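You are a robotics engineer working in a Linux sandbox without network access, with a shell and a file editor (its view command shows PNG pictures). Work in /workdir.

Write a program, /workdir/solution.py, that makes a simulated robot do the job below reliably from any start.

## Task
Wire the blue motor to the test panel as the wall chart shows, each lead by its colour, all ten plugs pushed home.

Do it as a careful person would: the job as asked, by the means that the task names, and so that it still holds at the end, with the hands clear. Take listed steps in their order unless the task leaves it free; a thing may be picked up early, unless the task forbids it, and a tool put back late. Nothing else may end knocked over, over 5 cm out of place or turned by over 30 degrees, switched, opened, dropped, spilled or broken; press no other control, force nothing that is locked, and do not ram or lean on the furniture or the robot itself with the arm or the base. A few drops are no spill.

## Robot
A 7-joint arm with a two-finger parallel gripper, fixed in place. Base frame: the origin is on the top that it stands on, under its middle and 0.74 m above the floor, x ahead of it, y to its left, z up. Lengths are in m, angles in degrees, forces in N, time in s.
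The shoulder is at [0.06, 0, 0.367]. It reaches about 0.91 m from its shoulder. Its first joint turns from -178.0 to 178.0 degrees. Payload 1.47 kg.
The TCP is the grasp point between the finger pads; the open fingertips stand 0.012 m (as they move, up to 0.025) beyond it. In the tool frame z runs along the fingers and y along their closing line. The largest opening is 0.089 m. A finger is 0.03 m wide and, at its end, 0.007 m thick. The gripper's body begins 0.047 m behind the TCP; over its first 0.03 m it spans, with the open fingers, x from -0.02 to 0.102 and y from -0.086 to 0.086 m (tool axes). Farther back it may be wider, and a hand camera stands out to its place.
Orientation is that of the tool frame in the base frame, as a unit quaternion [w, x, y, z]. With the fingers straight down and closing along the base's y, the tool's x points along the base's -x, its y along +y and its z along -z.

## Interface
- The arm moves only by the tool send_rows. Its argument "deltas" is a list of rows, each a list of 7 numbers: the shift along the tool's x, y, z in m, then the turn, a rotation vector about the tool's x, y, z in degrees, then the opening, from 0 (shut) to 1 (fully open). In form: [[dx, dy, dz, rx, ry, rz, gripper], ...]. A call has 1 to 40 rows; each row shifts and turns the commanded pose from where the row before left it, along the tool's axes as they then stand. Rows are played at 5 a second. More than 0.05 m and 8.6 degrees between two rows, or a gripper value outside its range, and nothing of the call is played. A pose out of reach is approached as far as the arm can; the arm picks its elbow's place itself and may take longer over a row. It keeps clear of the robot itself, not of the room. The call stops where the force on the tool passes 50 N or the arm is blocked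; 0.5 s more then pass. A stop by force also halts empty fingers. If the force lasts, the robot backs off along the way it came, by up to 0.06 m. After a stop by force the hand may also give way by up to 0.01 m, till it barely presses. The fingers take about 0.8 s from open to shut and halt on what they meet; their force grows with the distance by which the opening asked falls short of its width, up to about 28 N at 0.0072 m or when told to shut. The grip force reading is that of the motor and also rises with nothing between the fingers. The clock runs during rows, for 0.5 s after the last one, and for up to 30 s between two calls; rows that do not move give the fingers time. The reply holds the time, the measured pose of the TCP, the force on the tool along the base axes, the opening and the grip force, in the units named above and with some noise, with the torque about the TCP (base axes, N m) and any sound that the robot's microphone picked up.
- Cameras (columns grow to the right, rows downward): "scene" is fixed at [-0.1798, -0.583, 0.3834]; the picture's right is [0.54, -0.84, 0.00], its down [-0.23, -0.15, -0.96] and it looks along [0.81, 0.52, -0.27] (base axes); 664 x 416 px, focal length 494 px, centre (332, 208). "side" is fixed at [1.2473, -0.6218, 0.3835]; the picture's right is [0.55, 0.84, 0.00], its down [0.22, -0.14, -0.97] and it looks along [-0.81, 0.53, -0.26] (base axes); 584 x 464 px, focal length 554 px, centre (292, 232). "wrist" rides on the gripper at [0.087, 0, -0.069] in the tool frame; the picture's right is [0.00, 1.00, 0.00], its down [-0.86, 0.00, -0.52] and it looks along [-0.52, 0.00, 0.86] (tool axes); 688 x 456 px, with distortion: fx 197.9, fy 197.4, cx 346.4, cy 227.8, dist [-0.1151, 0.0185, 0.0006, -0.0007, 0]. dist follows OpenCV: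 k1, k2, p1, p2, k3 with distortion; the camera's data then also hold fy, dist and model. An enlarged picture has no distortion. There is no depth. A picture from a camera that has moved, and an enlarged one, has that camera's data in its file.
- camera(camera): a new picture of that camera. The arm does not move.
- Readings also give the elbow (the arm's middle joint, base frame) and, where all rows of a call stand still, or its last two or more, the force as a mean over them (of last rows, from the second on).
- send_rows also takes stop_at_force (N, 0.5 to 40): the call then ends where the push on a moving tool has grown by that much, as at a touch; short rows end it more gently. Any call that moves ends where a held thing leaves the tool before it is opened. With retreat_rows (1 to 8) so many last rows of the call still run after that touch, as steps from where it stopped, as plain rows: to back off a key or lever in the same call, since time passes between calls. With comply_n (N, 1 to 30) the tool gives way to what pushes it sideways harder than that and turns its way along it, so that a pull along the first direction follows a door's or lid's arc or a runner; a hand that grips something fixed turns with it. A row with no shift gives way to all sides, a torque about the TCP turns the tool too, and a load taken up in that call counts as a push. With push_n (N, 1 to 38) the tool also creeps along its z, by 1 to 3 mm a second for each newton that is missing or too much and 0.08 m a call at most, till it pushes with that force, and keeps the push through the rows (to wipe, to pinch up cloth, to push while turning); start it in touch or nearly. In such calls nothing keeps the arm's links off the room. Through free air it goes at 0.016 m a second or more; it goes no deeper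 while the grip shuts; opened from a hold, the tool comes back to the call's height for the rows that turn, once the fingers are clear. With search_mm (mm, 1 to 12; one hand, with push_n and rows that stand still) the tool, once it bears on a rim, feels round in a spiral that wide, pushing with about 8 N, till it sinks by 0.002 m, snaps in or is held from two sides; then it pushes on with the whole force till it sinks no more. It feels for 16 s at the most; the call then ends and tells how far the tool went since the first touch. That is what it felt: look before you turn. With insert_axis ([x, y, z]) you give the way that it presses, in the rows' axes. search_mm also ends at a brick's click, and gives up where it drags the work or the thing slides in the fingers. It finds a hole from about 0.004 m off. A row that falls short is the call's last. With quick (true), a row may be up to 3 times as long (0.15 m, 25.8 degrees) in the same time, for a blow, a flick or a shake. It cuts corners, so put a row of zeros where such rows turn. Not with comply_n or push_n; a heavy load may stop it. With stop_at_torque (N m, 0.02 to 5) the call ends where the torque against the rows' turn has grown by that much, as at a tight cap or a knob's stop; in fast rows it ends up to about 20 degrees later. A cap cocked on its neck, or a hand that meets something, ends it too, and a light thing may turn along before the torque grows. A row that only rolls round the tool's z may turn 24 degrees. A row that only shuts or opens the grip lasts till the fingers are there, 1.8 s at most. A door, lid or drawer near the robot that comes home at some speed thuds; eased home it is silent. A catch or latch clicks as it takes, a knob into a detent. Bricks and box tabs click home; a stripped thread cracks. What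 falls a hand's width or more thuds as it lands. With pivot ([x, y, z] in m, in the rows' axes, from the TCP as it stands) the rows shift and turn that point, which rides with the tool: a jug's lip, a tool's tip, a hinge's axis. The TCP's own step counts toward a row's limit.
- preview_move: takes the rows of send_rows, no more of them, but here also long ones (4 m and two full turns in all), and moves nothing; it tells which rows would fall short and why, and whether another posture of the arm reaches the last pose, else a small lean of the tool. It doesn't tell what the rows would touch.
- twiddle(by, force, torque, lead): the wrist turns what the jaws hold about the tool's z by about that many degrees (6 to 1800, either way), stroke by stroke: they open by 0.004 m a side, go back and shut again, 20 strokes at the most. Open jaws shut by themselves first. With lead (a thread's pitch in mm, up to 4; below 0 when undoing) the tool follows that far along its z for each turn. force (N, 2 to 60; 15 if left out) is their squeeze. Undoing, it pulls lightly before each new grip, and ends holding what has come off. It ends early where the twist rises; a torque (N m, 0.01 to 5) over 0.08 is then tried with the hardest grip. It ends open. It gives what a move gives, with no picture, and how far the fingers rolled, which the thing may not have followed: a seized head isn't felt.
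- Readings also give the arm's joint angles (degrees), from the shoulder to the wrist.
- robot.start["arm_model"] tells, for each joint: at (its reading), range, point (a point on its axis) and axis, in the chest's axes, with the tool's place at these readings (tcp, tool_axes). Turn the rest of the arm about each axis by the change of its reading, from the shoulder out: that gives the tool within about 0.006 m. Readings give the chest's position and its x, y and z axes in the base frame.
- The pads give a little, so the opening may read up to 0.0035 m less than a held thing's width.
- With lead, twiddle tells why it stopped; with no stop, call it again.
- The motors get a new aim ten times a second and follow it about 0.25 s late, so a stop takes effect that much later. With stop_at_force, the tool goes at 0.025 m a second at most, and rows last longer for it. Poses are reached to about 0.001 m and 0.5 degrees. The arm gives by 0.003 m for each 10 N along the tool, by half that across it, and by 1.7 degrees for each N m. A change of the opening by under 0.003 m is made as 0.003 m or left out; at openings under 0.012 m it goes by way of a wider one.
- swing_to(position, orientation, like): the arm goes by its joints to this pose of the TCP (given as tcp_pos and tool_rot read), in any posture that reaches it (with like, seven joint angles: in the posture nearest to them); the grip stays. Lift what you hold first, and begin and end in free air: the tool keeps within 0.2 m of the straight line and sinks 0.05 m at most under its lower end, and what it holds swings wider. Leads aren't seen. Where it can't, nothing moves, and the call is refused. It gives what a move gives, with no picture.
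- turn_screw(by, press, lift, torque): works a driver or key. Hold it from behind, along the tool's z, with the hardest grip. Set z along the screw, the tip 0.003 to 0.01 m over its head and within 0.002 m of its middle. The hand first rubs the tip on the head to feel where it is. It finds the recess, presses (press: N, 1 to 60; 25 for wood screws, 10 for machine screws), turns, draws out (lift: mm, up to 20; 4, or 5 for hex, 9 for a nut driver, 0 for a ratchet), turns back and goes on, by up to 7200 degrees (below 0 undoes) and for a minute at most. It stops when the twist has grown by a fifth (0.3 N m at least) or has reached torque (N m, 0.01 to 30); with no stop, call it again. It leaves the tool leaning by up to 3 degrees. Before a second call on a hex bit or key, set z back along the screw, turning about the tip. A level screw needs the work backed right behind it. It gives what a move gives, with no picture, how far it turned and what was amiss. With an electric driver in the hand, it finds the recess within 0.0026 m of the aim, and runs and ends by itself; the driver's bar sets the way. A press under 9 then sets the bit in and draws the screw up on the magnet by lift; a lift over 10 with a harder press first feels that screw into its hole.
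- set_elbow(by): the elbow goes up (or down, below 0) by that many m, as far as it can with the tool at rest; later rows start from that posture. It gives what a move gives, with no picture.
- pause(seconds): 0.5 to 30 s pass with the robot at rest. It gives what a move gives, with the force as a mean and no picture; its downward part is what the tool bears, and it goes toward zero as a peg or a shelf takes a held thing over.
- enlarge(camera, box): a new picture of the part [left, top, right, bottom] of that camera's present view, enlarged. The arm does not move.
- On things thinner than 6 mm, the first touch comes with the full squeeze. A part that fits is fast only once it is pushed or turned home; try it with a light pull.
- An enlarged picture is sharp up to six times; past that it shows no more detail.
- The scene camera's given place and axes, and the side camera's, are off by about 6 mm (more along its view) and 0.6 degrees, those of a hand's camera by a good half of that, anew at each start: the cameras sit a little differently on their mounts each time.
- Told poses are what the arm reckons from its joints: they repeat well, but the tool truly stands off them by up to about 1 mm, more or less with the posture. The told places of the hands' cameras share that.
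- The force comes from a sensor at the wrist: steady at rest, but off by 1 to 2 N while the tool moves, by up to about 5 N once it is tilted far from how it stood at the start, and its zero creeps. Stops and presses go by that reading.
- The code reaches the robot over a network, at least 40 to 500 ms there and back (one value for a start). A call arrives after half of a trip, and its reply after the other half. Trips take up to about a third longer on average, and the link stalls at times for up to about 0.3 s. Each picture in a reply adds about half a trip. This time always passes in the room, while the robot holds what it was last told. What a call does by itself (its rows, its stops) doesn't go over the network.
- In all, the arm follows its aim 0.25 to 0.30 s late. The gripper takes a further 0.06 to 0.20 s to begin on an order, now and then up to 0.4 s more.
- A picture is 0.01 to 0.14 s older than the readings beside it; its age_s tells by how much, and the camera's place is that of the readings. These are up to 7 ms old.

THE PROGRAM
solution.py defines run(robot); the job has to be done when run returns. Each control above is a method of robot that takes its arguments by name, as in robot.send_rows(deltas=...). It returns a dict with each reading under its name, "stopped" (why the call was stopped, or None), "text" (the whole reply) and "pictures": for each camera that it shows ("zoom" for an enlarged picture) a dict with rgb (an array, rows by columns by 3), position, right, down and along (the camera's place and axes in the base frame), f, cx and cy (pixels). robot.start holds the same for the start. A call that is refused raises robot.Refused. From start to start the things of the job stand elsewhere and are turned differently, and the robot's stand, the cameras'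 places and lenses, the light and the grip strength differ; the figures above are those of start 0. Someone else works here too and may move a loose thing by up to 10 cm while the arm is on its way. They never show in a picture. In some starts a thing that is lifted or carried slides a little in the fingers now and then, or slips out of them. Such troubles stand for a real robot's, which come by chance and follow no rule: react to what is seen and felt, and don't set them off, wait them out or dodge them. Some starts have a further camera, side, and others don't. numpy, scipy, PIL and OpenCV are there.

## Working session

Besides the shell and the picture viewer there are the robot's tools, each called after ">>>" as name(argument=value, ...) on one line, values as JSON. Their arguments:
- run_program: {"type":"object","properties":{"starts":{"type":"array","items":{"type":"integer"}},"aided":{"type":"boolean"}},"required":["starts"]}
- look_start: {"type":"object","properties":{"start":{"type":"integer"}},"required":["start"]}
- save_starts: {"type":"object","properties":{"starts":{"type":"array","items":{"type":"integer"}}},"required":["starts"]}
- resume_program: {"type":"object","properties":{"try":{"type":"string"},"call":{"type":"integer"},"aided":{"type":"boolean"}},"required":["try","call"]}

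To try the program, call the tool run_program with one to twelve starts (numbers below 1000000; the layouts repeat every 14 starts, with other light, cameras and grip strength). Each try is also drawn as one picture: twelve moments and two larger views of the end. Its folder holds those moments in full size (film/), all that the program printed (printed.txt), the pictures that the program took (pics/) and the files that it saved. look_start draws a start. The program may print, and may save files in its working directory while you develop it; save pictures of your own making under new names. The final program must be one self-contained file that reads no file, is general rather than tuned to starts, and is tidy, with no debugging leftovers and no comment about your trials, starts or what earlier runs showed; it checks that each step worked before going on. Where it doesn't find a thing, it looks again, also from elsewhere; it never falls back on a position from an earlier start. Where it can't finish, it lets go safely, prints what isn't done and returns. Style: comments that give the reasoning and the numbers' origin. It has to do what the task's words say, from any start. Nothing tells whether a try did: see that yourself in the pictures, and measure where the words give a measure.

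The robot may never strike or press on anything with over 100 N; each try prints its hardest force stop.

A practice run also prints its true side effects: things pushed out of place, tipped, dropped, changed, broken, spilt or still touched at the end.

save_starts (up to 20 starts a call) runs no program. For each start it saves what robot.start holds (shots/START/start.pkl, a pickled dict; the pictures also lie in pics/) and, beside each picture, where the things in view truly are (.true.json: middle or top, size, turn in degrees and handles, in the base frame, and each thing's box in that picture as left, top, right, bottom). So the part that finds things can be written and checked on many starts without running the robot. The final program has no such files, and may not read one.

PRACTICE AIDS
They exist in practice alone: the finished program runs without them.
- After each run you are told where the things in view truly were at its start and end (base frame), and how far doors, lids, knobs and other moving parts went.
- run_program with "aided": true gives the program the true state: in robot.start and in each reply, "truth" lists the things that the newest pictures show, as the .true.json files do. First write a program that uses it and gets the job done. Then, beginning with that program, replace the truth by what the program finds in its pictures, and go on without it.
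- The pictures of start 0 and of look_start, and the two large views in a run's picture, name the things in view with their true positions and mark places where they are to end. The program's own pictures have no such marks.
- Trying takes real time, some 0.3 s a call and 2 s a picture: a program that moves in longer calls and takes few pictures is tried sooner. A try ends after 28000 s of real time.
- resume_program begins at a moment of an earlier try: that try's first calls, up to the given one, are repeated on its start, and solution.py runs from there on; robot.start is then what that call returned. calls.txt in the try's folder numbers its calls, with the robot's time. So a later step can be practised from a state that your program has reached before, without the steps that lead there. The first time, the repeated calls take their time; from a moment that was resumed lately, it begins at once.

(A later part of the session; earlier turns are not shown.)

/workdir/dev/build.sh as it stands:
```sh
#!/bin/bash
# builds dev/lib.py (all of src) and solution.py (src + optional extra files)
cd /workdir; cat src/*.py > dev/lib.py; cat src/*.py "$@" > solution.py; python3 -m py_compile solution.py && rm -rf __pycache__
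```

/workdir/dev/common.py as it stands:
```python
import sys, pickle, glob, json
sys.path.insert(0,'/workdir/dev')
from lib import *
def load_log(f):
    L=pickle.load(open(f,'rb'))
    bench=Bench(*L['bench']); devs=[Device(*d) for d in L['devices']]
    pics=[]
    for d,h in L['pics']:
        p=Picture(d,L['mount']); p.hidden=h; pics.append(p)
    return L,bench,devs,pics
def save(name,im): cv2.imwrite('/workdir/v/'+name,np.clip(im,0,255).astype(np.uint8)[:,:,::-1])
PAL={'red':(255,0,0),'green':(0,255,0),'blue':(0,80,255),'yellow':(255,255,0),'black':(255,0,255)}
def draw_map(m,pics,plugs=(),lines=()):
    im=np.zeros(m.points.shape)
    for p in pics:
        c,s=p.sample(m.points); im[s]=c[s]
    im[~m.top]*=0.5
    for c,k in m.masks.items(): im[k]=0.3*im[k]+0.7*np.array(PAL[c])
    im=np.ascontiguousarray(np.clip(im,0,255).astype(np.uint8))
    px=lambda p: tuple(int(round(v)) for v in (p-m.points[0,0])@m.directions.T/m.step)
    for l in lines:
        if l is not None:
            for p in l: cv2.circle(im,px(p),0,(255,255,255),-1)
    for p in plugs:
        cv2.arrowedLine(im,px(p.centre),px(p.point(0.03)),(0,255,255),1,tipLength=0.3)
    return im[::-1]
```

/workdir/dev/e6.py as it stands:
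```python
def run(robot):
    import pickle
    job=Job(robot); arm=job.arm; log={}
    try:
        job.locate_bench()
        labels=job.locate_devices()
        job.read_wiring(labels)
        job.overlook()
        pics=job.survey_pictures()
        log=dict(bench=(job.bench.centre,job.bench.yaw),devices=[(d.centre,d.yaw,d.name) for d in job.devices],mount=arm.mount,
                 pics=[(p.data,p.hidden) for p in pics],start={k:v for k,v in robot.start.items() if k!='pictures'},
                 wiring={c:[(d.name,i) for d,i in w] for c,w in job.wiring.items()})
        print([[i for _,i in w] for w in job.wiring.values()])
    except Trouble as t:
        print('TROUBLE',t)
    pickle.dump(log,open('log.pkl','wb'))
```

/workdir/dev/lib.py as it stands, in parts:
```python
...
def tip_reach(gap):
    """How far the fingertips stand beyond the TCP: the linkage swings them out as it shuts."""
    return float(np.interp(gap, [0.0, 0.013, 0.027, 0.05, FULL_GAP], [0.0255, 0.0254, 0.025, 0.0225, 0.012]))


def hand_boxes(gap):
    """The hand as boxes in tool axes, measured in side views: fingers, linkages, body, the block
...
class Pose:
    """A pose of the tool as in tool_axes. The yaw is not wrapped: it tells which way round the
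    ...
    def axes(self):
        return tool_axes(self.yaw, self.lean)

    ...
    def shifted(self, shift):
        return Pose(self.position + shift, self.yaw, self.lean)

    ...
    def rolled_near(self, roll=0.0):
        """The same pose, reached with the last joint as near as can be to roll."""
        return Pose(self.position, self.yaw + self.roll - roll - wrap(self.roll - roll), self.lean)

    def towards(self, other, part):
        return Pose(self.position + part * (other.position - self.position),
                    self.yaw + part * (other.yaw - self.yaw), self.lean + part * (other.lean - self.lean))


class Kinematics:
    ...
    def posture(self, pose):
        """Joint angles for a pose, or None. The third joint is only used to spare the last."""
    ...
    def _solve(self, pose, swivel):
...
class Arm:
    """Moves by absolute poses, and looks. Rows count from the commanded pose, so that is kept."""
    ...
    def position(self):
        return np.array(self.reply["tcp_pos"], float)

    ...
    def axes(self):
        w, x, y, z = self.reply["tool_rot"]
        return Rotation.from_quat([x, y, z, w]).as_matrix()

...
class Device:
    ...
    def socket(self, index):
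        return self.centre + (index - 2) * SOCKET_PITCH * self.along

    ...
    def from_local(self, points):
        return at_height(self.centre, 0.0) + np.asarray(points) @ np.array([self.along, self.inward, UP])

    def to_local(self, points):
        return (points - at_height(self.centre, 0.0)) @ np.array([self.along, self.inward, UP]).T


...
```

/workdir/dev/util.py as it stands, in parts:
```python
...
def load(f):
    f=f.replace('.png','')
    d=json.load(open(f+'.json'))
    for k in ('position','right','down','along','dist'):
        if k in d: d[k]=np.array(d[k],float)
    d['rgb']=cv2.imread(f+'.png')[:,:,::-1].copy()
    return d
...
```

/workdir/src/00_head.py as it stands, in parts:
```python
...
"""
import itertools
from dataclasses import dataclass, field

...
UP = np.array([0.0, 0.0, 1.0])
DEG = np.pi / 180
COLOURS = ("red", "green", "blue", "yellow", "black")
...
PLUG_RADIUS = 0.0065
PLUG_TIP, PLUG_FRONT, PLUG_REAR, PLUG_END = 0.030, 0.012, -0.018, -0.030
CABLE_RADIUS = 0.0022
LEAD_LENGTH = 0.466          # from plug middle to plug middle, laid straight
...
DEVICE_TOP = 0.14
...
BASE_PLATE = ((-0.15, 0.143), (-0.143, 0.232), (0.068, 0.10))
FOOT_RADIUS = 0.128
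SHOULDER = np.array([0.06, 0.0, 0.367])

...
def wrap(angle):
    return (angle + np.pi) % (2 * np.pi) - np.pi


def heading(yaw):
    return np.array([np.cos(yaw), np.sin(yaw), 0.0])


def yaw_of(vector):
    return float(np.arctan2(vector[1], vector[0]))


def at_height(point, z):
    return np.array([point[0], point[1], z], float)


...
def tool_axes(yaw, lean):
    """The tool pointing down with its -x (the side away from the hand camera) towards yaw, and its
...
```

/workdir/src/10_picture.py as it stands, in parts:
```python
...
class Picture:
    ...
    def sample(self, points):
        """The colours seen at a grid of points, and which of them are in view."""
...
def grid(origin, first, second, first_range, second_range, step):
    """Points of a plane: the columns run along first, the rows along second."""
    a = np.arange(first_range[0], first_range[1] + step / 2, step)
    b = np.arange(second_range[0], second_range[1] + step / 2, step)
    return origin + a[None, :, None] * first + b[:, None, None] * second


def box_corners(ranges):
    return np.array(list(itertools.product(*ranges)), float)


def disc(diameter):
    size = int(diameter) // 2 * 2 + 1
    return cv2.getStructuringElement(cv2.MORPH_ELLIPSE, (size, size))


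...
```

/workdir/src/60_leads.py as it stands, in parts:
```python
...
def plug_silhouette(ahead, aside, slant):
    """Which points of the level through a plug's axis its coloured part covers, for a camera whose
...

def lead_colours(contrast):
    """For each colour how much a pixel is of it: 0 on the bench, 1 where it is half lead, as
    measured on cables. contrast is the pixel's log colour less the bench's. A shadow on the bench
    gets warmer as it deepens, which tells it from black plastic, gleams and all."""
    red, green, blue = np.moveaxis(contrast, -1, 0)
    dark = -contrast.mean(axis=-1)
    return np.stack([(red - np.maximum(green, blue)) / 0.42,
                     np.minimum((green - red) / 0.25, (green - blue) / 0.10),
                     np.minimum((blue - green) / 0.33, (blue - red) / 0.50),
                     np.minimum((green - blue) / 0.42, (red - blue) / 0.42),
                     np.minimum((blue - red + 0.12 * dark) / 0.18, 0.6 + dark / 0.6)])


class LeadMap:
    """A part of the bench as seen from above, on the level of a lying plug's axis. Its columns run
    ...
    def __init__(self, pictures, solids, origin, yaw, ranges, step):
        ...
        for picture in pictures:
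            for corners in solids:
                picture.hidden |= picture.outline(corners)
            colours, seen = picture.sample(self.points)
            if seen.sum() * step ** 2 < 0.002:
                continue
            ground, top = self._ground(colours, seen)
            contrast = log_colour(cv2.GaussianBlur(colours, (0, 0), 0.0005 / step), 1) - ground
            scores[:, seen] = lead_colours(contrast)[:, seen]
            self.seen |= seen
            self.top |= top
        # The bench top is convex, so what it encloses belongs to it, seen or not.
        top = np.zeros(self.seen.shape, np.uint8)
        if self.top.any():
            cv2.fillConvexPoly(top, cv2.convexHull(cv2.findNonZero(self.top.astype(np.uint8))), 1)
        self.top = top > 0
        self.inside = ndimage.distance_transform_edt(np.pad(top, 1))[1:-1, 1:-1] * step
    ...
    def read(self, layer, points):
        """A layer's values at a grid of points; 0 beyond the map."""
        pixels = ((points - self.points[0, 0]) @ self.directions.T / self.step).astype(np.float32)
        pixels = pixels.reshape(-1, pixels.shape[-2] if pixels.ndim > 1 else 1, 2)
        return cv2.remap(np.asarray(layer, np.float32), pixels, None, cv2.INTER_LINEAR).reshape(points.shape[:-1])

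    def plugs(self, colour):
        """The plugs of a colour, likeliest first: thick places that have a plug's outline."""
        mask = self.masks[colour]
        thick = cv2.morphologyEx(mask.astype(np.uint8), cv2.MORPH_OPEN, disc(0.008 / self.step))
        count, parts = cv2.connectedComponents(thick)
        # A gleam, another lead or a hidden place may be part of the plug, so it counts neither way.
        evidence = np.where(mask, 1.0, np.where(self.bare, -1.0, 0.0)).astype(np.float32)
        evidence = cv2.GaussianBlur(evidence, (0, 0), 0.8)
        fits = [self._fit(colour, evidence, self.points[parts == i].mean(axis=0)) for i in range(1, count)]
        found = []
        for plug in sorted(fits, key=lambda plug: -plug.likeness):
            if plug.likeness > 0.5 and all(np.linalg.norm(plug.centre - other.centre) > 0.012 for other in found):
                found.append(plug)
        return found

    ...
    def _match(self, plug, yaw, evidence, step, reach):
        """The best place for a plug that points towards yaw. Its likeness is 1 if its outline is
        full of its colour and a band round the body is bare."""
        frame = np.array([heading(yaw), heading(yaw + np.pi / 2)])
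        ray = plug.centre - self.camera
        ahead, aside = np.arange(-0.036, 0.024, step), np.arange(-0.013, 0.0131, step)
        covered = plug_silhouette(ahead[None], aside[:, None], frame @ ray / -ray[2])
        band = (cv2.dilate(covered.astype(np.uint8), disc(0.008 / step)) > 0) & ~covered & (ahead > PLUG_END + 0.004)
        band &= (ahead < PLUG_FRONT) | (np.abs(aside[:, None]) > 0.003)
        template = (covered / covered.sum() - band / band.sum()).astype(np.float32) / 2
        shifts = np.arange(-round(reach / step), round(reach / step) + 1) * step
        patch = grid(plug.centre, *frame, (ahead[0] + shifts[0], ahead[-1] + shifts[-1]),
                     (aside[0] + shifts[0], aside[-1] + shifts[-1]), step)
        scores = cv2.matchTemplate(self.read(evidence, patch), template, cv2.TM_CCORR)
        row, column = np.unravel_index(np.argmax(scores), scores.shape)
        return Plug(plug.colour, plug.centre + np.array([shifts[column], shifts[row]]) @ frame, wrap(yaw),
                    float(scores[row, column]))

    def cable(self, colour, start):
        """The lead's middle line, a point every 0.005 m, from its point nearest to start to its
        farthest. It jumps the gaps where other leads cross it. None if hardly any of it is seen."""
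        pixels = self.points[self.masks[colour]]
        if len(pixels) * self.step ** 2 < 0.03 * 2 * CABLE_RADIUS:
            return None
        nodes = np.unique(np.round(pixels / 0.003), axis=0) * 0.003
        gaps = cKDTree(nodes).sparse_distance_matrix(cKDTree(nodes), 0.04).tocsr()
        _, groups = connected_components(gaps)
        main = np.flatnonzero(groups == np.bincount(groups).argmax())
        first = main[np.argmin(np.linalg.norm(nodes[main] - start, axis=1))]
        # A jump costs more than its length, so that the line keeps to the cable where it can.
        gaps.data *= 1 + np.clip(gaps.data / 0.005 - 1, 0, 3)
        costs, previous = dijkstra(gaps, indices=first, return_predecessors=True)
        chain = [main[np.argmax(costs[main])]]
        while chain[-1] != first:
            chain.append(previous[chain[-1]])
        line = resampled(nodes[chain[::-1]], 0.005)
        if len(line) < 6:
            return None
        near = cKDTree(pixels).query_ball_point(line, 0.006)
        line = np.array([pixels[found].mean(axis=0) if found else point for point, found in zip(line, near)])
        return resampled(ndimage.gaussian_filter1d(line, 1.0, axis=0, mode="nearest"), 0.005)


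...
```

View /workdir/v/a.png

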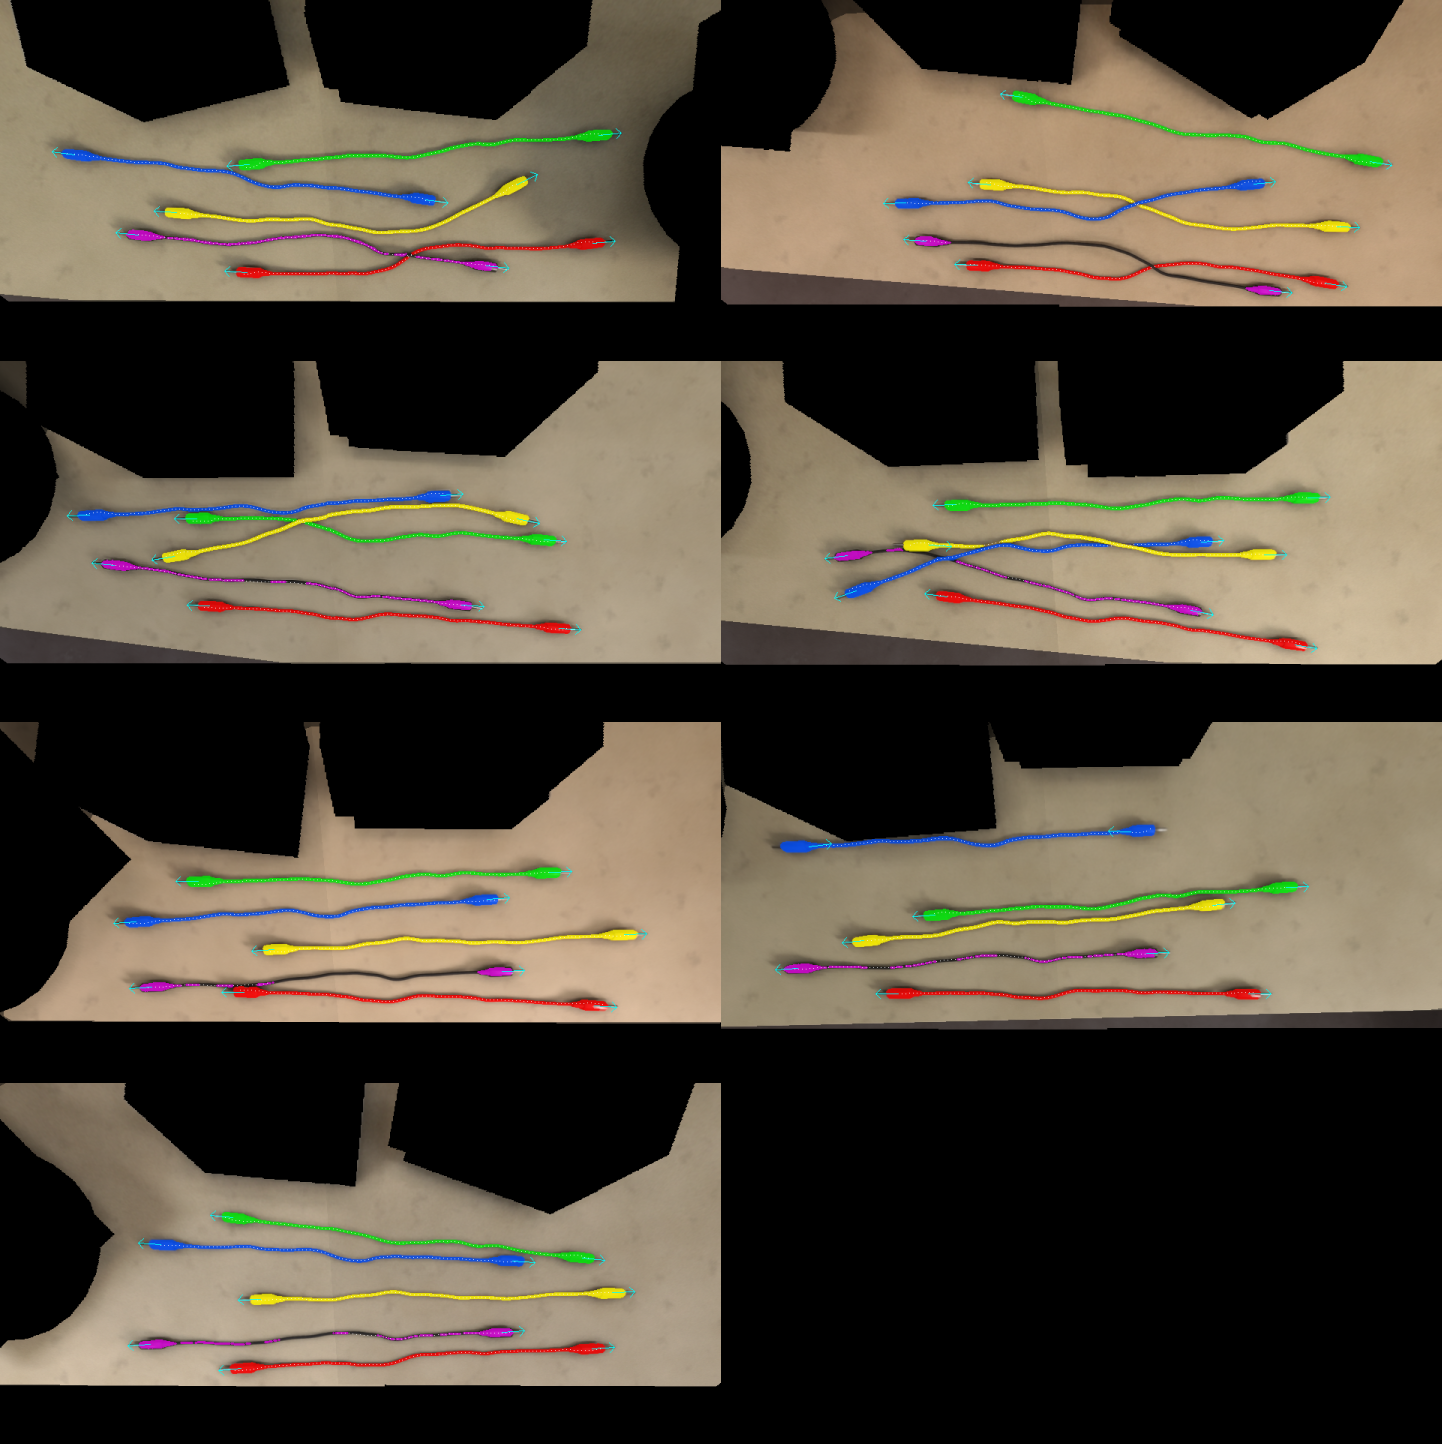

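```bash
cd /workdir; python3 - <<'E'
s=open('src/60_leads.py').read()
s=s.replace('def lead_colours(contrast):','def lead_colours(contrast, step):')
s=s.replace('''gets warmer as it deepens, which tells it from black plastic, gleams and all."""''','''gets warmer as it deepens, which tells it from black plastic, gleams and all; a black cable,
    whose tint the camera smears, is known as a thin dark line."""''')
s=s.replace('''    return np.stack([(red -''','''    line = cv2.morphologyEx(dark, cv2.MORPH_TOPHAT, disc(0.010 / step))
    black = np.maximum(np.minimum((blue - red + 0.12 * dark) / 0.18, 0.6 + dark / 0.6),
                       np.minimum(line / 0.5, 1 + (blue - red) / 0.1))
    return np.stack([(red -''')
s=s.replace('''                     np.minimum((green - blue) / 0.42, (red - blue) / 0.42),
                     np.minimum((blue - red + 0.12 * dark) / 0.18, 0.6 + dark / 0.6)])''','''                     np.minimum(green - blue, red - blue) / 0.42, black])''')
s=s.replace('lead_colours(contrast)[:, seen]','lead_colours(contrast, step)[:, seen]')
s=s.replace('''        evidence = np.where(mask, 1.0, np.where(self.bare, -1.0, 0.0)).astype(np.float32)
        evidence = cv2.GaussianBlur(evidence, (0, 0), 0.8)
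''','''        evidence = [cv2.GaussianBlur(layer.astype(np.float32), (0, 0), 0.8)
                    for layer in (np.where(mask, 1, np.where(self.bare, -1, 0)), mask)]
''')
a=s.index('        """The best place for a plug'); b=s.index('        row, column = np.unravel_index')
s=s[:a]+'''        """The best place for a plug that points towards yaw. Its likeness is 1 if its colour fills
        its outline and runs on behind it, but is not found beside it or ahead of it."""
        frame = np.array([heading(yaw), heading(yaw + np.pi / 2)])
        ray = plug.centre - self.camera
        ahead, aside = np.arange(-0.044, 0.044, step), np.arange(-0.013, 0.0131, step)
        covered = plug_silhouette(ahead[None], aside[:, None], frame @ ray / -ray[2])
        band = (cv2.dilate(covered.astype(np.uint8), disc(0.008 / step)) > 0) & ~covered & (ahead > PLUG_END + 0.004)
        behind, before = (ends & ~covered & (np.abs(aside[:, None]) < 0.002) for ends in (ahead < 0, ahead > 0))
        templates = (0.9 * covered / covered.sum(),
                     0.1 * behind / behind.sum() - 0.2 * before / before.sum() - 0.6 * band / band.sum())
        shifts = np.arange(-round(reach / step), round(reach / step) + 1) * step
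        patch = grid(plug.centre, *frame, (ahead[0] + shifts[0], ahead[-1] + shifts[-1]),
                     (aside[0] + shifts[0], aside[-1] + shifts[-1]), step)
        scores = sum(cv2.matchTemplate(self.read(layer, patch), template.astype(np.float32), cv2.TM_CCORR)
                     for layer, template in zip(evidence, templates))
'''+s[b:]
open('src/60_leads.py','w').write(s)
E
dev/build.sh dev/e6.py; python3 dev/t2.py
```

```text
1 0.27 0.67  red:0.84/1.6,0.84/1.9 L495 gre:0.85/3.2,0.84/1.6 L495 blu:0.87/6.3,0.86/1.4 L495 yel:0.86/3.6,0.84/1.4 L495 bla:0.79/4.4,0.68/1.7 L495
14 0.24 0.66  red:0.84/2.1,0.83/3.2 L495 gre:0.86/0.3,0.84/4.7 L495 blu:0.86/2.9,0.85/1.4 L495 yel:0.85/1.2,0.85/3.5 L495 bla:0.71/2.1,0.68/2.7 L490
2 0.24 0.66  red:0.85/0.6,0.84/1.3 L490 gre:0.86/1.6,0.85/2.8 L495 blu:0.85/0.9,0.83/2.9 L490 yel:0.85/1.6,0.84/1.2 L495 bla:0.77/2.5,0.75/0.6 L495
3 0.23 0.64  red:0.85/0.4,0.76/2.4 L490 gre:0.83/3.4,0.83/0.3 L495 blu:0.86/1.9,0.85/1.2 L495 yel:0.85/2.7,0.81/1.2 L490 bla:0.74/1.8,0.73/1.8 L330
5 0.23 0.64  red:0.83/1.8,0.65/2.7 L495 gre:0.85/1.2,0.84/2.5 L495 blu:0.87/0.5,0.87/2.6 L490 yel:0.85/0.3,0.84/2.9 L495 bla:0.70/0.7,0.65/1.8 L490
6 0.23 0.65  red:0.84/0.8,0.73/1.3 L490 gre:0.85/1.3,0.85/3.3 L495 blu:0.87/1.2,0.83/2.9 L495 yel:0.85/0.6,0.83/1.4 L495 bla:0.77/1.2,0.71/1.2 L490
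7 0.22 0.64  red:0.85/1.3,0.84/3.4 L495 gre:0.86/2.2,0.85/1.1 L495 blu:0.87/1.5,0.86/1.5 L495 yel:0.85/0.9,0.84/2.4 L495 bla:0.74/2.8,0.70/1.4 L495
```

```bash
cd /workdir; cat >> src/60_leads.py <<'E'
E
python3 - <<'E'
s=open('/workdir/src/60_leads.py').read()
s=s.replace('''    def cable(self, colour, start):''','''    def width_free(self, colour, point, yaw, span, own):
        """How far it is to the nearest lead on either side of a line through point, over a span of
        the line. Up to own from the line, the colour's own lead is what is to be gripped."""
        aside = np.arange(-0.030, 0.0301, 0.0005)
        points = grid(point, heading(yaw), heading(yaw + np.pi / 2), span, (aside[0], aside[-1]), 0.0005)
        mine = self.read(self.masks[colour], points) > 0.5
        taken = (self.read(self.occupied, points) > 0.5) & ~(mine & (np.abs(aside) < own)[:, None])
        # A lead that is in the way shows over 0.004 m at least; less is a speck or a shadow.
        return float(np.abs(aside[taken.sum(axis=1) >= 8]).min(initial=0.030))

    def cable(self, colour, start):''')
open('/workdir/src/60_leads.py','w').write(s)
E
cat > src/70_plans.py <<'E'
# ------------------------------------------------------------------------------------- planning

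# The pads' middle takes a plug this far behind its middle: they then lie on 0.021 m of its body,
# and stay 0.009 m off the face when it is home.
PAD_BACK = 0.012
FINGER_HALF_WIDTH, FINGER_THICKNESS = 0.015, 0.007
TIP_CLEARANCE = 0.0012       # the fingertips shut this far over the bench
CARRY_HEIGHT = 0.095         # of a plug's axis: clear of the plugs that are in their sockets
LOOK_RISE = 0.08             # from this far over a grip the fingers do not hide the place
TRAVEL_HEIGHT = 0.24         # of the TCP: a swing may sink 0.05 m and still clears the devices
STAGING = 0.075              # from the face to the middle of a plug that is brought to its socket


def touch_height(lean, gap=0.024):
    """The TCP's height when the fingertips' lowest edge is on the bench."""
    return tip_reach(gap) * np.cos(lean) + FINGER_HALF_WIDTH * abs(np.sin(lean))


def gripping(point, yaw, lean):
    """The pose whose pads close on point, which is on something that lies on the bench."""
    height = touch_height(lean) + TIP_CLEARANCE
    return Pose(at_height(point - heading(yaw) * np.tan(lean) * (height - point[2]), height), yaw, lean)


def plug_in_hand(lean):
    """Where the middle of a plug that was picked as planned is, in tool axes."""
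    pose = gripping(np.array([-PAD_BACK, 0, PLUG_RADIUS]), 0.0, lean)
    return (PLUG_RADIUS * UP - pose.position) @ pose.axes


@functools.lru_cache(maxsize=None)
def hand_points(gap):
    """Points all over the hand's boxes, 0.01 m apart at most."""
    return np.concatenate([box_corners([np.linspace(*span, int(abs(span[1] - span[0]) / 0.01) + 2) for span in box])
                           for box in hand_boxes(gap)])


class Room:
    """Tells where the hand may go."""

    def __init__(self, kinematics, devices):
        self.kinematics, self.devices = kinematics, devices

    @property
    def outlines(self):
        """The corners of the solids that hide parts of the bench."""
        foot = [at_height(FOOT_RADIUS * heading(yaw), z) for yaw in np.arange(24) * 15 * DEG for z in (0.0, 0.02)]
        return [device.from_local(box_corners(box)) for device in self.devices for box in device.boxes] + [
            box_corners(BASE_PLATE), box_corners(ARM_BASE), np.array(foot)]

    def distance(self, points):
        """From each point to the nearest solid. The hand comes from above, so what is under an
        overhang counts as solid."""
        solids = [(points, BASE_PLATE), (points, ARM_BASE)]
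        solids += [(device.to_local(points), box) for device in self.devices for box in device.boxes]
        distances = []
        for local, box in solids:
            low, high = np.array(box).T
            outside = np.maximum(at_height(low, -1.0) - local, local - high)
            distances.append(np.linalg.norm(np.maximum(outside, 0), axis=-1))
        return np.min(distances, axis=0)

    def clearance(self, pose, gap):
        return float(self.distance(pose.position + hand_points(round(gap, 3)) @ pose.axes.T).min())

    def allows(self, pose, gap, margin=0.006):
        return self.clearance(pose, gap) >= margin and self.kinematics.posture(pose) is not None

    def allows_descent(self, pose, gap):
        """Whether the hand can come straight down to a pose, and press 0.005 m beyond it."""
        return self.allows(pose, gap) and all(self.kinematics.posture(pose.at_height(z)) is not None for z in
                                              (pose.position[2] - 0.005, CARRY_HEIGHT + 0.025, TRAVEL_HEIGHT))

    def allows_path(self, poses, gap, load=np.zeros((0, 3))):
        """load: points of what is held, in tool axes."""
        for before, after in zip(poses, poses[1:]):
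            count = int(max(np.linalg.norm(after.position - before.position) / 0.02,
                            abs(after.yaw - before.yaw) / (12 * DEG))) + 1
            for part in np.arange(1, count + 1) / count:
                pose = before.towards(after, part)
                if self.distance(pose.position + load @ pose.axes.T).min(initial=1) < 0.01 or not self.allows(pose, gap):
                    return False
        return True

    def route(self, grip, device, index):
        """The poses that take a plug from its grip to before its socket, or None. It goes low and
        straight if it can, else round or over what is in the way."""
        held = plug_in_hand(grip.lean)
        centre = at_height(device.socket(index) - STAGING * device.inward, CARRY_HEIGHT)
        end = Pose(centre - tool_axes(device.yaw, grip.lean) @ held, device.yaw, grip.lean).rolled_near()
        lifted = grip.at_height(end.position[2])
        away = (0.7 * at_height(end.position - lifted.position, 0) - 0.07 * device.inward)
        high = DEVICE_TOP + 0.025 - CARRY_HEIGHT
        tip = (held + PLUG_TIP * heading(0.0) @ tool_axes(0.0, grip.lean))[None]
        for between in ([], [lifted.towards(end, 0.5).shifted(-0.06 * device.inward)],
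                        [lifted.shifted(0.07 * away / np.linalg.norm(away))],
                        [lifted.shifted(high * UP), end.shifted(high * UP)]):
            poses = [lifted, *between, end]
            if self.allows_path(poses, 2 * PLUG_RADIUS, tip):
                return poses
        return None


@dataclass
class Pick:
    """How a plug gets to its socket: the grip, the opening to come down with, and the way."""
    plug: Plug
    device: Device
    index: int
    grip: Pose
    gap: float
    route: list


def opening_for(free, thickness):
    """The opening with which the fingers come down between a thing and its neighbours, which are
    free away from its middle, with 0.002 to 0.0055 m to spare on the inside. None if there is none."""
    half = min(free - FINGER_THICKNESS - 0.001, thickness / 2 + 0.0055)
    return 2 * half if half >= thickness / 2 + 0.002 else None


def plan_pick(room, leads, plug, device, index):
    """A Pick, or None if the plug can't be taken as it lies."""
    span = (-PAD_BACK - FINGER_HALF_WIDTH - 0.002, -PAD_BACK + FINGER_HALF_WIDTH + 0.002)
    gap = opening_for(leads.width_free(plug.colour, plug.centre, plug.yaw, span, 0.0115), 2 * PLUG_RADIUS)
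    if gap is None or leads.read(leads.inside, plug.point(-PAD_BACK)) < 0.008:
        return None
    final_roll = Pose(device.socket(index), device.yaw, 0.0).rolled_near().roll
    # The wrist takes the short way round if it can: the long way puts a twist into the lead.
    for roll, lean in itertools.product((final_roll, 0.0), (6 * DEG, 12 * DEG, 1 * DEG)):
        grip = gripping(plug.point(-PAD_BACK), plug.yaw, lean).rolled_near(roll)
        route = room.route(grip, device, index) if room.allows_descent(grip, gap) else None
        if route is not None:
            return Pick(plug, device, index, grip, gap, route)
    return None


@dataclass
class Drag:
    """How a plug gets to a better place: its cable is pinched and moved by shift."""
    colour: str
    pinch: Pose
    gap: float
    shift: np.ndarray
    cost: float


def trailing(line, shifts):
    """Where the middle of the plug at the start of a line ends up, and its pin's direction, when
    the line's end is moved by each of the shifts. The cable is stiff over about 0.05 m, so it
    is taken as a chain of such links, each drawn after the one before."""
    joints = line[np.linspace(len(line) - 1, 2, max(int(round(len(line) / 10)), 1) + 1).astype(int)]
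    links = np.linalg.norm(np.diff(joints, axis=0), axis=1)
    chain = np.repeat(joints[None], len(shifts), axis=0)
    for _ in range(12):
        chain[:, :2] += shifts[:, None] / 12
        for i in range(2, len(joints)):
            link = chain[:, i] - chain[:, i - 1]
            chain[:, i] = chain[:, i - 1] + link * links[i - 1] / np.linalg.norm(link, axis=1, keepdims=True)
    return chain[:, -1], (chain[:, -1] - chain[:, -2]) / links[-1]


def plan_drag(room, leads, colour, line, device, index, anchor, avoid):
    """The Drag that leaves the plug at the start of line best placed, or None. anchor is where the
    lead's other end is held, if it is; avoid lists places where a pinch did no good."""
    others = ndimage.distance_transform_edt(~leads.occupied | leads.masks[colour]) * leads.step
    final_roll = Pose(device.socket(index), device.yaw, 0.0).rolled_near().roll
    shifts = np.array([length * heading(yaw) for length in (0.04, 0.07, 0.11, 0.15) for yaw in np.arange(18) * 20 * DEG])
    options = []
    # The pads are clear of the plug's boot from 0.06 m along the line.
    for i in range(12, min(len(line) - 4, 72), 2):
        point, yaw = at_height(line[i], CABLE_RADIUS), yaw_of(line[i - 3] - line[i + 3])
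        span = (-FINGER_HALF_WIDTH - 0.002, FINGER_HALF_WIDTH + 0.002)
        gap = opening_for(leads.width_free(colour, line[i], yaw, span, 0.007), 0.007)
        slack = LEAD_LENGTH - 0.05 - 0.005 * i
        # Over its first 0.1 m, a cable that comes from a socket is in the air.
        if gap is None or (anchor is not None and slack < 0.12):
            continue
        pinches = [gripping(point, yaw + flip, 0.0).rolled_near() for flip in (0.0, np.pi)]
        pinches = [pose for pose in sorted(pinches, key=lambda pose: abs(pose.roll)) if room.allows_descent(pose, gap)]
        if not pinches:
            continue
        centres, pins = trailing(line[:i + 1], shifts)
        pads = centres - PAD_BACK * pins
        radius = np.linalg.norm((centres - SHOULDER)[:, :2], axis=1)
        bearing = np.arctan2(*(centres - SHOULDER)[:, 1::-1].T)
        roll = final_roll + wrap(bearing - np.arctan2(pins[:, 1], pins[:, 0]) + np.pi - final_roll)
        near_leads = np.min([leads.read(others, pads + ahead * pins) for ahead in (-0.015, 0, 0.015, 0.035)], axis=0)
        # Each shortfall from an easy pick is counted in m; the last terms are the forecast's doubt.
        costs = (3 * np.maximum(0.030 - near_leads, 0) + 2 * np.maximum(0.085 - room.distance(pads), 0)
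                 + 3 * np.maximum(0.05 - leads.read(leads.inside, centres), 0)
                 + np.maximum(radius - 0.66, 0) + np.maximum(0.24 - radius, 0)
                 + 0.1 * np.clip(np.abs(roll) - 165 * DEG, 0, 0.5)
                 + 0.08 * np.linalg.norm(shifts, axis=1) + 0.05 * 0.005 * i
                 + 0.04 * sum(np.linalg.norm(point - place) < 0.025 for place in avoid))
        # A cable can be pulled, but pushed only close to the plug.
        usable = (shifts @ heading(yaw) < 0.3 * np.linalg.norm(shifts, axis=1)) | (i <= 16)
        usable &= leads.read(leads.inside, point + shifts) > 0.03
        if anchor is not None:
            reach = np.linalg.norm(point + shifts - anchor, axis=1)
            usable &= reach < max(slack - 0.02, np.linalg.norm(point - anchor) - 0.005)
        options += [Drag(colour, pinch, gap, shift, cost) for pinch in pinches
                    for shift, cost in zip(shifts[usable], costs[usable])]
    for drag in sorted(options, key=lambda drag: drag.cost)[:300]:
        if room.allows_path([drag.pinch, drag.pinch.shifted(drag.shift)], drag.gap) and room.allows_descent(
                drag.pinch.shifted(drag.shift), drag.gap):
            return drag
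    return None


E
python3 - <<'E'
s=open('/workdir/src/00_head.py').read()
s=s.replace('import itertools\n','import functools\nimport itertools\n').replace('dataclass, field','dataclass')
s=s.replace('FOOT_RADIUS = 0.128','FOOT_RADIUS = 0.128\nARM_BASE = ((-0.01, 0.13), (-0.07, 0.07), (0.10, 0.44))')
open('/workdir/src/00_head.py','w').write(s)
E
dev/build.sh dev/e6.py
cat > dev/t5.py <<'E'
from common import *
import time
class R: pass
ims=[]
for f in sorted(glob.glob('runs/009_start*/log.pkl')):
    L,bench,devs,pics=load_log(f)
    r=R(); r.start=pickle.load(open(f"shots/{int(f.split('start')[1].split('/')[0])}/start.pkl",'rb')); arm=Arm(r)
    room=Room(arm.kinematics,devs); W={d.name:d for d in devs}
    m=LeadMap(pics,room.outlines,bench.centre,bench.yaw-np.pi/2,((-0.48,0.48),(-0.22,0.26)),0.001)
    s='';t0=time.time(); arrows=[]; allp=[]
    for c in COLOURS:
        ps=sorted(m.plugs(c),key=lambda p:p.centre@bench.along); s+=' '+c[:3]+':'; allp+=ps
        for p,(dn,i) in zip(ps,L['wiring'][c]):
            pk=plan_pick(room,m,p,W[dn],i)
            if pk: s+=f'[r{pk.grip.roll/DEG:.0f} l{pk.grip.lean/DEG:.0f} g{pk.gap*1000:.0f} n{len(pk.route)}]'
            else:
                d=plan_drag(room,m,c,m.cable(c,p.point(0.012)),W[dn],i,None,[])
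                s+=f'[D {d.cost:.3f}]' if d else '[--]'
                if d: arrows.append(d)
    print(f[5:16],f'{time.time()-t0:.1f}',s)
    im=np.ascontiguousarray(draw_map(m,pics,allp)[::-1])
    px=lambda p: tuple(int(round(v)) for v in (p-m.points[0,0])@m.directions.T/m.step)
    for d in arrows: cv2.arrowedLine(im,px(d.pinch.position),px(d.pinch.position+d.shift),(255,255,255),2)
    ims.append(cv2.resize(im[::-1][:400],None,fx=0.65,fy=0.65,interpolation=cv2.INTER_AREA))
ims.append(ims[0]*0)
save('a.png',np.vstack([np.hstack(ims[i:i+2]) for i in range(0,8,2)]))
E
python3 dev/t5.py
```

```text
009_start1/ 1.3  red:[r-164 l6 g24 n2][D 0.013] gre:[r174 l6 g22 n2][--] blu:[D 0.049][r12 l6 g24 n2] yel:[r-170 l6 g24 n2][r-21 l6 g24 n2] bla:[r-168 l12 g24 n2][r31 l6 g24 n2]
009_start14 2.0  red:[r-44 l6 g24 n2][D 0.036] gre:[D 0.015][D 0.130] blu:[r-51 l6 g24 n2][r157 l6 g24 n2] yel:[D 0.006][D 0.016] bla:[r-48 l6 g24 n2][r159 l6 g24 n2]
009_start2/ 1.3  red:[r-32 l6 g24 n2][D 0.051] gre:[D 0.104][r174 l6 g24 n2] blu:[--][--] yel:[r-40 l6 g24 n2][r-176 l6 g24 n2] bla:[r-36 l12 g24 n2][r167 l6 g21 n2]
009_start3/ 1.4  red:[r-18 l6 g24 n2][D 0.096] gre:[D 0.025][--] blu:[r-55 l6 g24 n2][D 0.077] yel:[r-18 l6 g21 n2][r172 l12 g24 n2] bla:[r-35 l12 g24 n2][r174 l6 g24 n2]
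009_start5/ 2.9  red:[D 0.075][D 0.093] gre:[D 0.088][D 0.113] blu:[D 0.011][r181 l6 g24 n2] yel:[D 0.006][D 0.068] bla:[r-16 l12 g24 n2][r176 l6 g24 n2]
009_start6/ 1.5  red:[r-39 l6 g24 n2][D 0.052] gre:[r-25 l6 g24 n2][D 0.079] blu:[--][r173 l6 g24 n2] yel:[r-39 l6 g24 n2][D 0.017] bla:[r-52 l6 g24 n2][r160 l6 g24 n2]
009_start7/ 2.1  red:[r-39 l6 g24 n2][r163 l12 g24 n2] gre:[D 0.010][r-180 l6 g24 n2] blu:[D 0.011][D 0.021] yel:[r-22 l12 g24 n2][D 0.017] bla:[r-48 l12 g24 n2][r163 l6 g24 n2]
```

View /workdir/v/a.png

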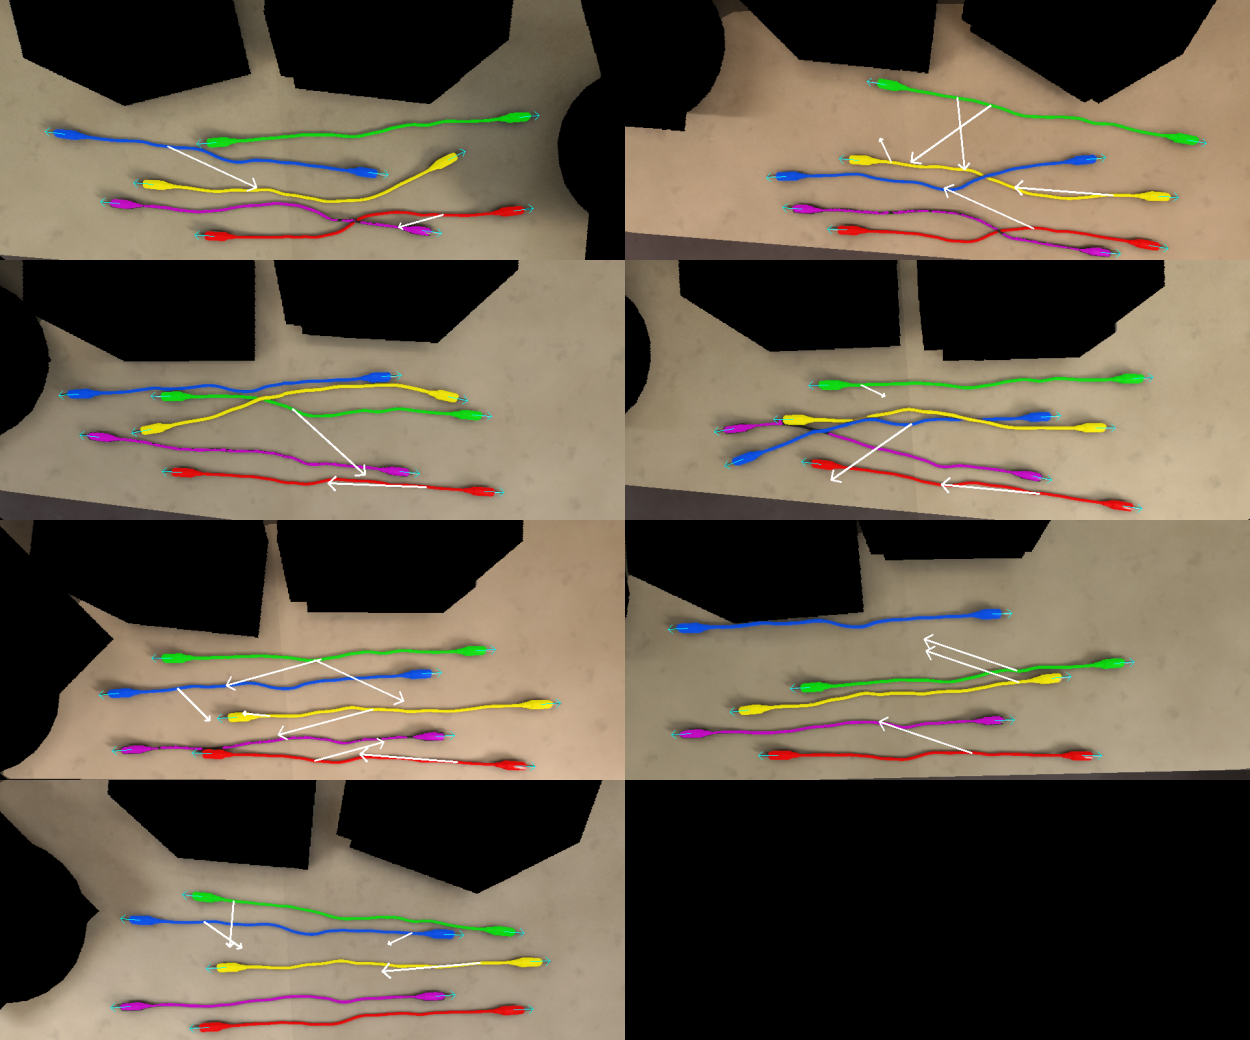

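```bash
cd /workdir; cat > dev/t6.py <<'E'
from common import *
class R: pass
for f in sorted(glob.glob('runs/009_start*/log.pkl')):
    L,bench,devs,pics=load_log(f)
    r=R(); r.start=pickle.load(open(f"shots/{int(f.split('start')[1].split('/')[0])}/start.pkl",'rb')); arm=Arm(r)
    room=Room(arm.kinematics,devs); W={d.name:d for d in devs}
    m=LeadMap(pics,room.outlines,bench.centre,bench.yaw-np.pi/2,((-0.48,0.48),(-0.22,0.26)),0.001)
    for c in COLOURS:
        ps=sorted(m.plugs(c),key=lambda p:p.centre@bench.along)
        for p,(dn,i) in zip(ps,L['wiring'][c]):
            rad=np.linalg.norm((p.centre-SHOULDER)[:2])
            if rad>0.76 or plan_pick(room,m,p,W[dn],i): continue
            span = (-PAD_BACK - FINGER_HALF_WIDTH - 0.002, -PAD_BACK + FINGER_HALF_WIDTH + 0.002)
            g=gripping(p.point(-PAD_BACK),p.yaw,1*DEG).rolled_near()
            js=[arm.kinematics._solve(g.at_height(z),0) for z in (0.022,0.12,0.24)]
            print(f[9:16],c,dn,f'r{rad:.2f} free {m.width_free(c,p.centre,p.yaw,span,0.0115):.4f} clr {room.clearance(g,0.024):.3f} soliddist {room.distance(p.centre):.3f}',[None if j is None else np.round(j[[1,3,5]]/DEG).astype(int).tolist() for j in js])
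E
python3 dev/t6.py
```

```text
start1/ red motor r0.17 free 0.0300 clr 0.010 soliddist 0.050 [[22, 178, -20], [-30, 185, 25], [-61, 175, 67]]
start1/ green motor r0.14 free 0.0300 clr 0.013 soliddist 0.053 [[26, 183, -28], [-48, 193, 37], [-77, 179, 78]]
start14 green panel r0.33 free 0.0300 clr 0.000 soliddist 0.028 [[26, 151, 4], [3, 155, 23], [-17, 150, 49]]
start14 yellow panel r0.33 free 0.0205 clr 0.089 soliddist 0.148 [[26, 151, 4], [3, 155, 23], [-17, 149, 48]]
start2/ green panel r0.29 free 0.0090 clr 0.001 soliddist 0.058 [[23, 158, -1], [-3, 162, 21], [-26, 157, 50]]
start2/ blue panel r0.16 free 0.0300 clr 0.000 soliddist 0.011 [[24, 180, -23], [-36, 188, 28], [-67, 177, 71]]
start2/ blue motor r0.60 free 0.0095 clr 0.000 soliddist 0.045 [[51, 96, 32], [38, 99, 42], [27, 95, 57]]
start3/ green panel r0.35 free 0.0300 clr 0.002 soliddist 0.059 [[27, 147, 7], [6, 150, 24], [-13, 145, 48]]
start3/ blue motor r0.68 free 0.0135 clr 0.023 soliddist 0.080 [[65, 68, 46], [53, 72, 54], [45, 67, 68]]
start5/ red panel r0.33 free 0.0085 clr 0.128 soliddist 0.185 [[26, 151, 4], [3, 155, 23], [-17, 149, 48]]
start5/ green panel r0.28 free 0.0300 clr 0.000 soliddist 0.042 [[23, 160, -2], [-4, 164, 21], [-28, 158, 51]]
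start5/ green motor r0.74 free 0.0300 clr 0.014 soliddist 0.080 [None, [76, 31, 72], None]
start5/ blue panel r0.19 free 0.0300 clr 0.000 soliddist 0.018 [[22, 176, -17], [-25, 182, 23], [-56, 173, 64]]
start5/ yellow panel r0.36 free 0.0300 clr 0.067 soliddist 0.128 [[28, 145, 8], [8, 148, 25], [-10, 143, 48]]
start6/ blue panel r0.18 free 0.0300 clr 0.000 soliddist 0.067 [[22, 178, -19], [-29, 185, 25], [-61, 175, 67]]
start6/ yellow motor r0.74 free 0.0150 clr 0.117 soliddist 0.178 [None, [75, 33, 72], None]
start7/ green panel r0.27 free 0.0300 clr 0.003 soliddist 0.060 [[22, 163, -4], [-6, 167, 21], [-31, 160, 52]]
start7/ blue panel r0.18 free 0.0300 clr 0.004 soliddist 0.013 [[22, 177, -18], [-28, 184, 25], [-60, 174, 66]]
start7/ blue motor r0.64 free 0.0140 clr 0.005 soliddist 0.062 [[57, 84, 38], [45, 87, 47], [35, 82, 61]]
```

```bash
cd /workdir; cat > dev/t4.py <<'E'
from common import *
ims=[]
for n,k,cy in ((5,0,0.22),(2,0,-0.13),(7,0,-0.13),(14,0,-0.13),(1,1,-0.13),(6,0,-0.13)):
    L,bench,devs,pics=load_log(f'runs/009_start{n}/log.pkl')
    p=pics[k]
    for z in (0.07,0.10):
        pts=grid(np.array([0.14,cy,z]),np.array([1,0,0.]),np.array([0,-1,0.]),(-0.04,0.04),(-0.04,0.04),0.00036)
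        im=np.clip(p.sample(pts)[0]*2.2,0,255).astype(np.uint8)
        for d in range(-4,5):
            c=int(round((0.04+d*0.01)/0.00036)); col=(255,0,0) if d==0 else (0,160,160)
            im[c::300,::4]=col; im[::4,c::300]=col
        cv2.putText(im,f'{n} z{z} y{cy}',(3,12),0,0.4,(255,255,0))
        ims.append(im)
save('a.png',np.vstack([np.hstack(ims[0::2]),np.hstack(ims[1::2])]))
E
python3 dev/t4.py
```

```text
(no output)
```

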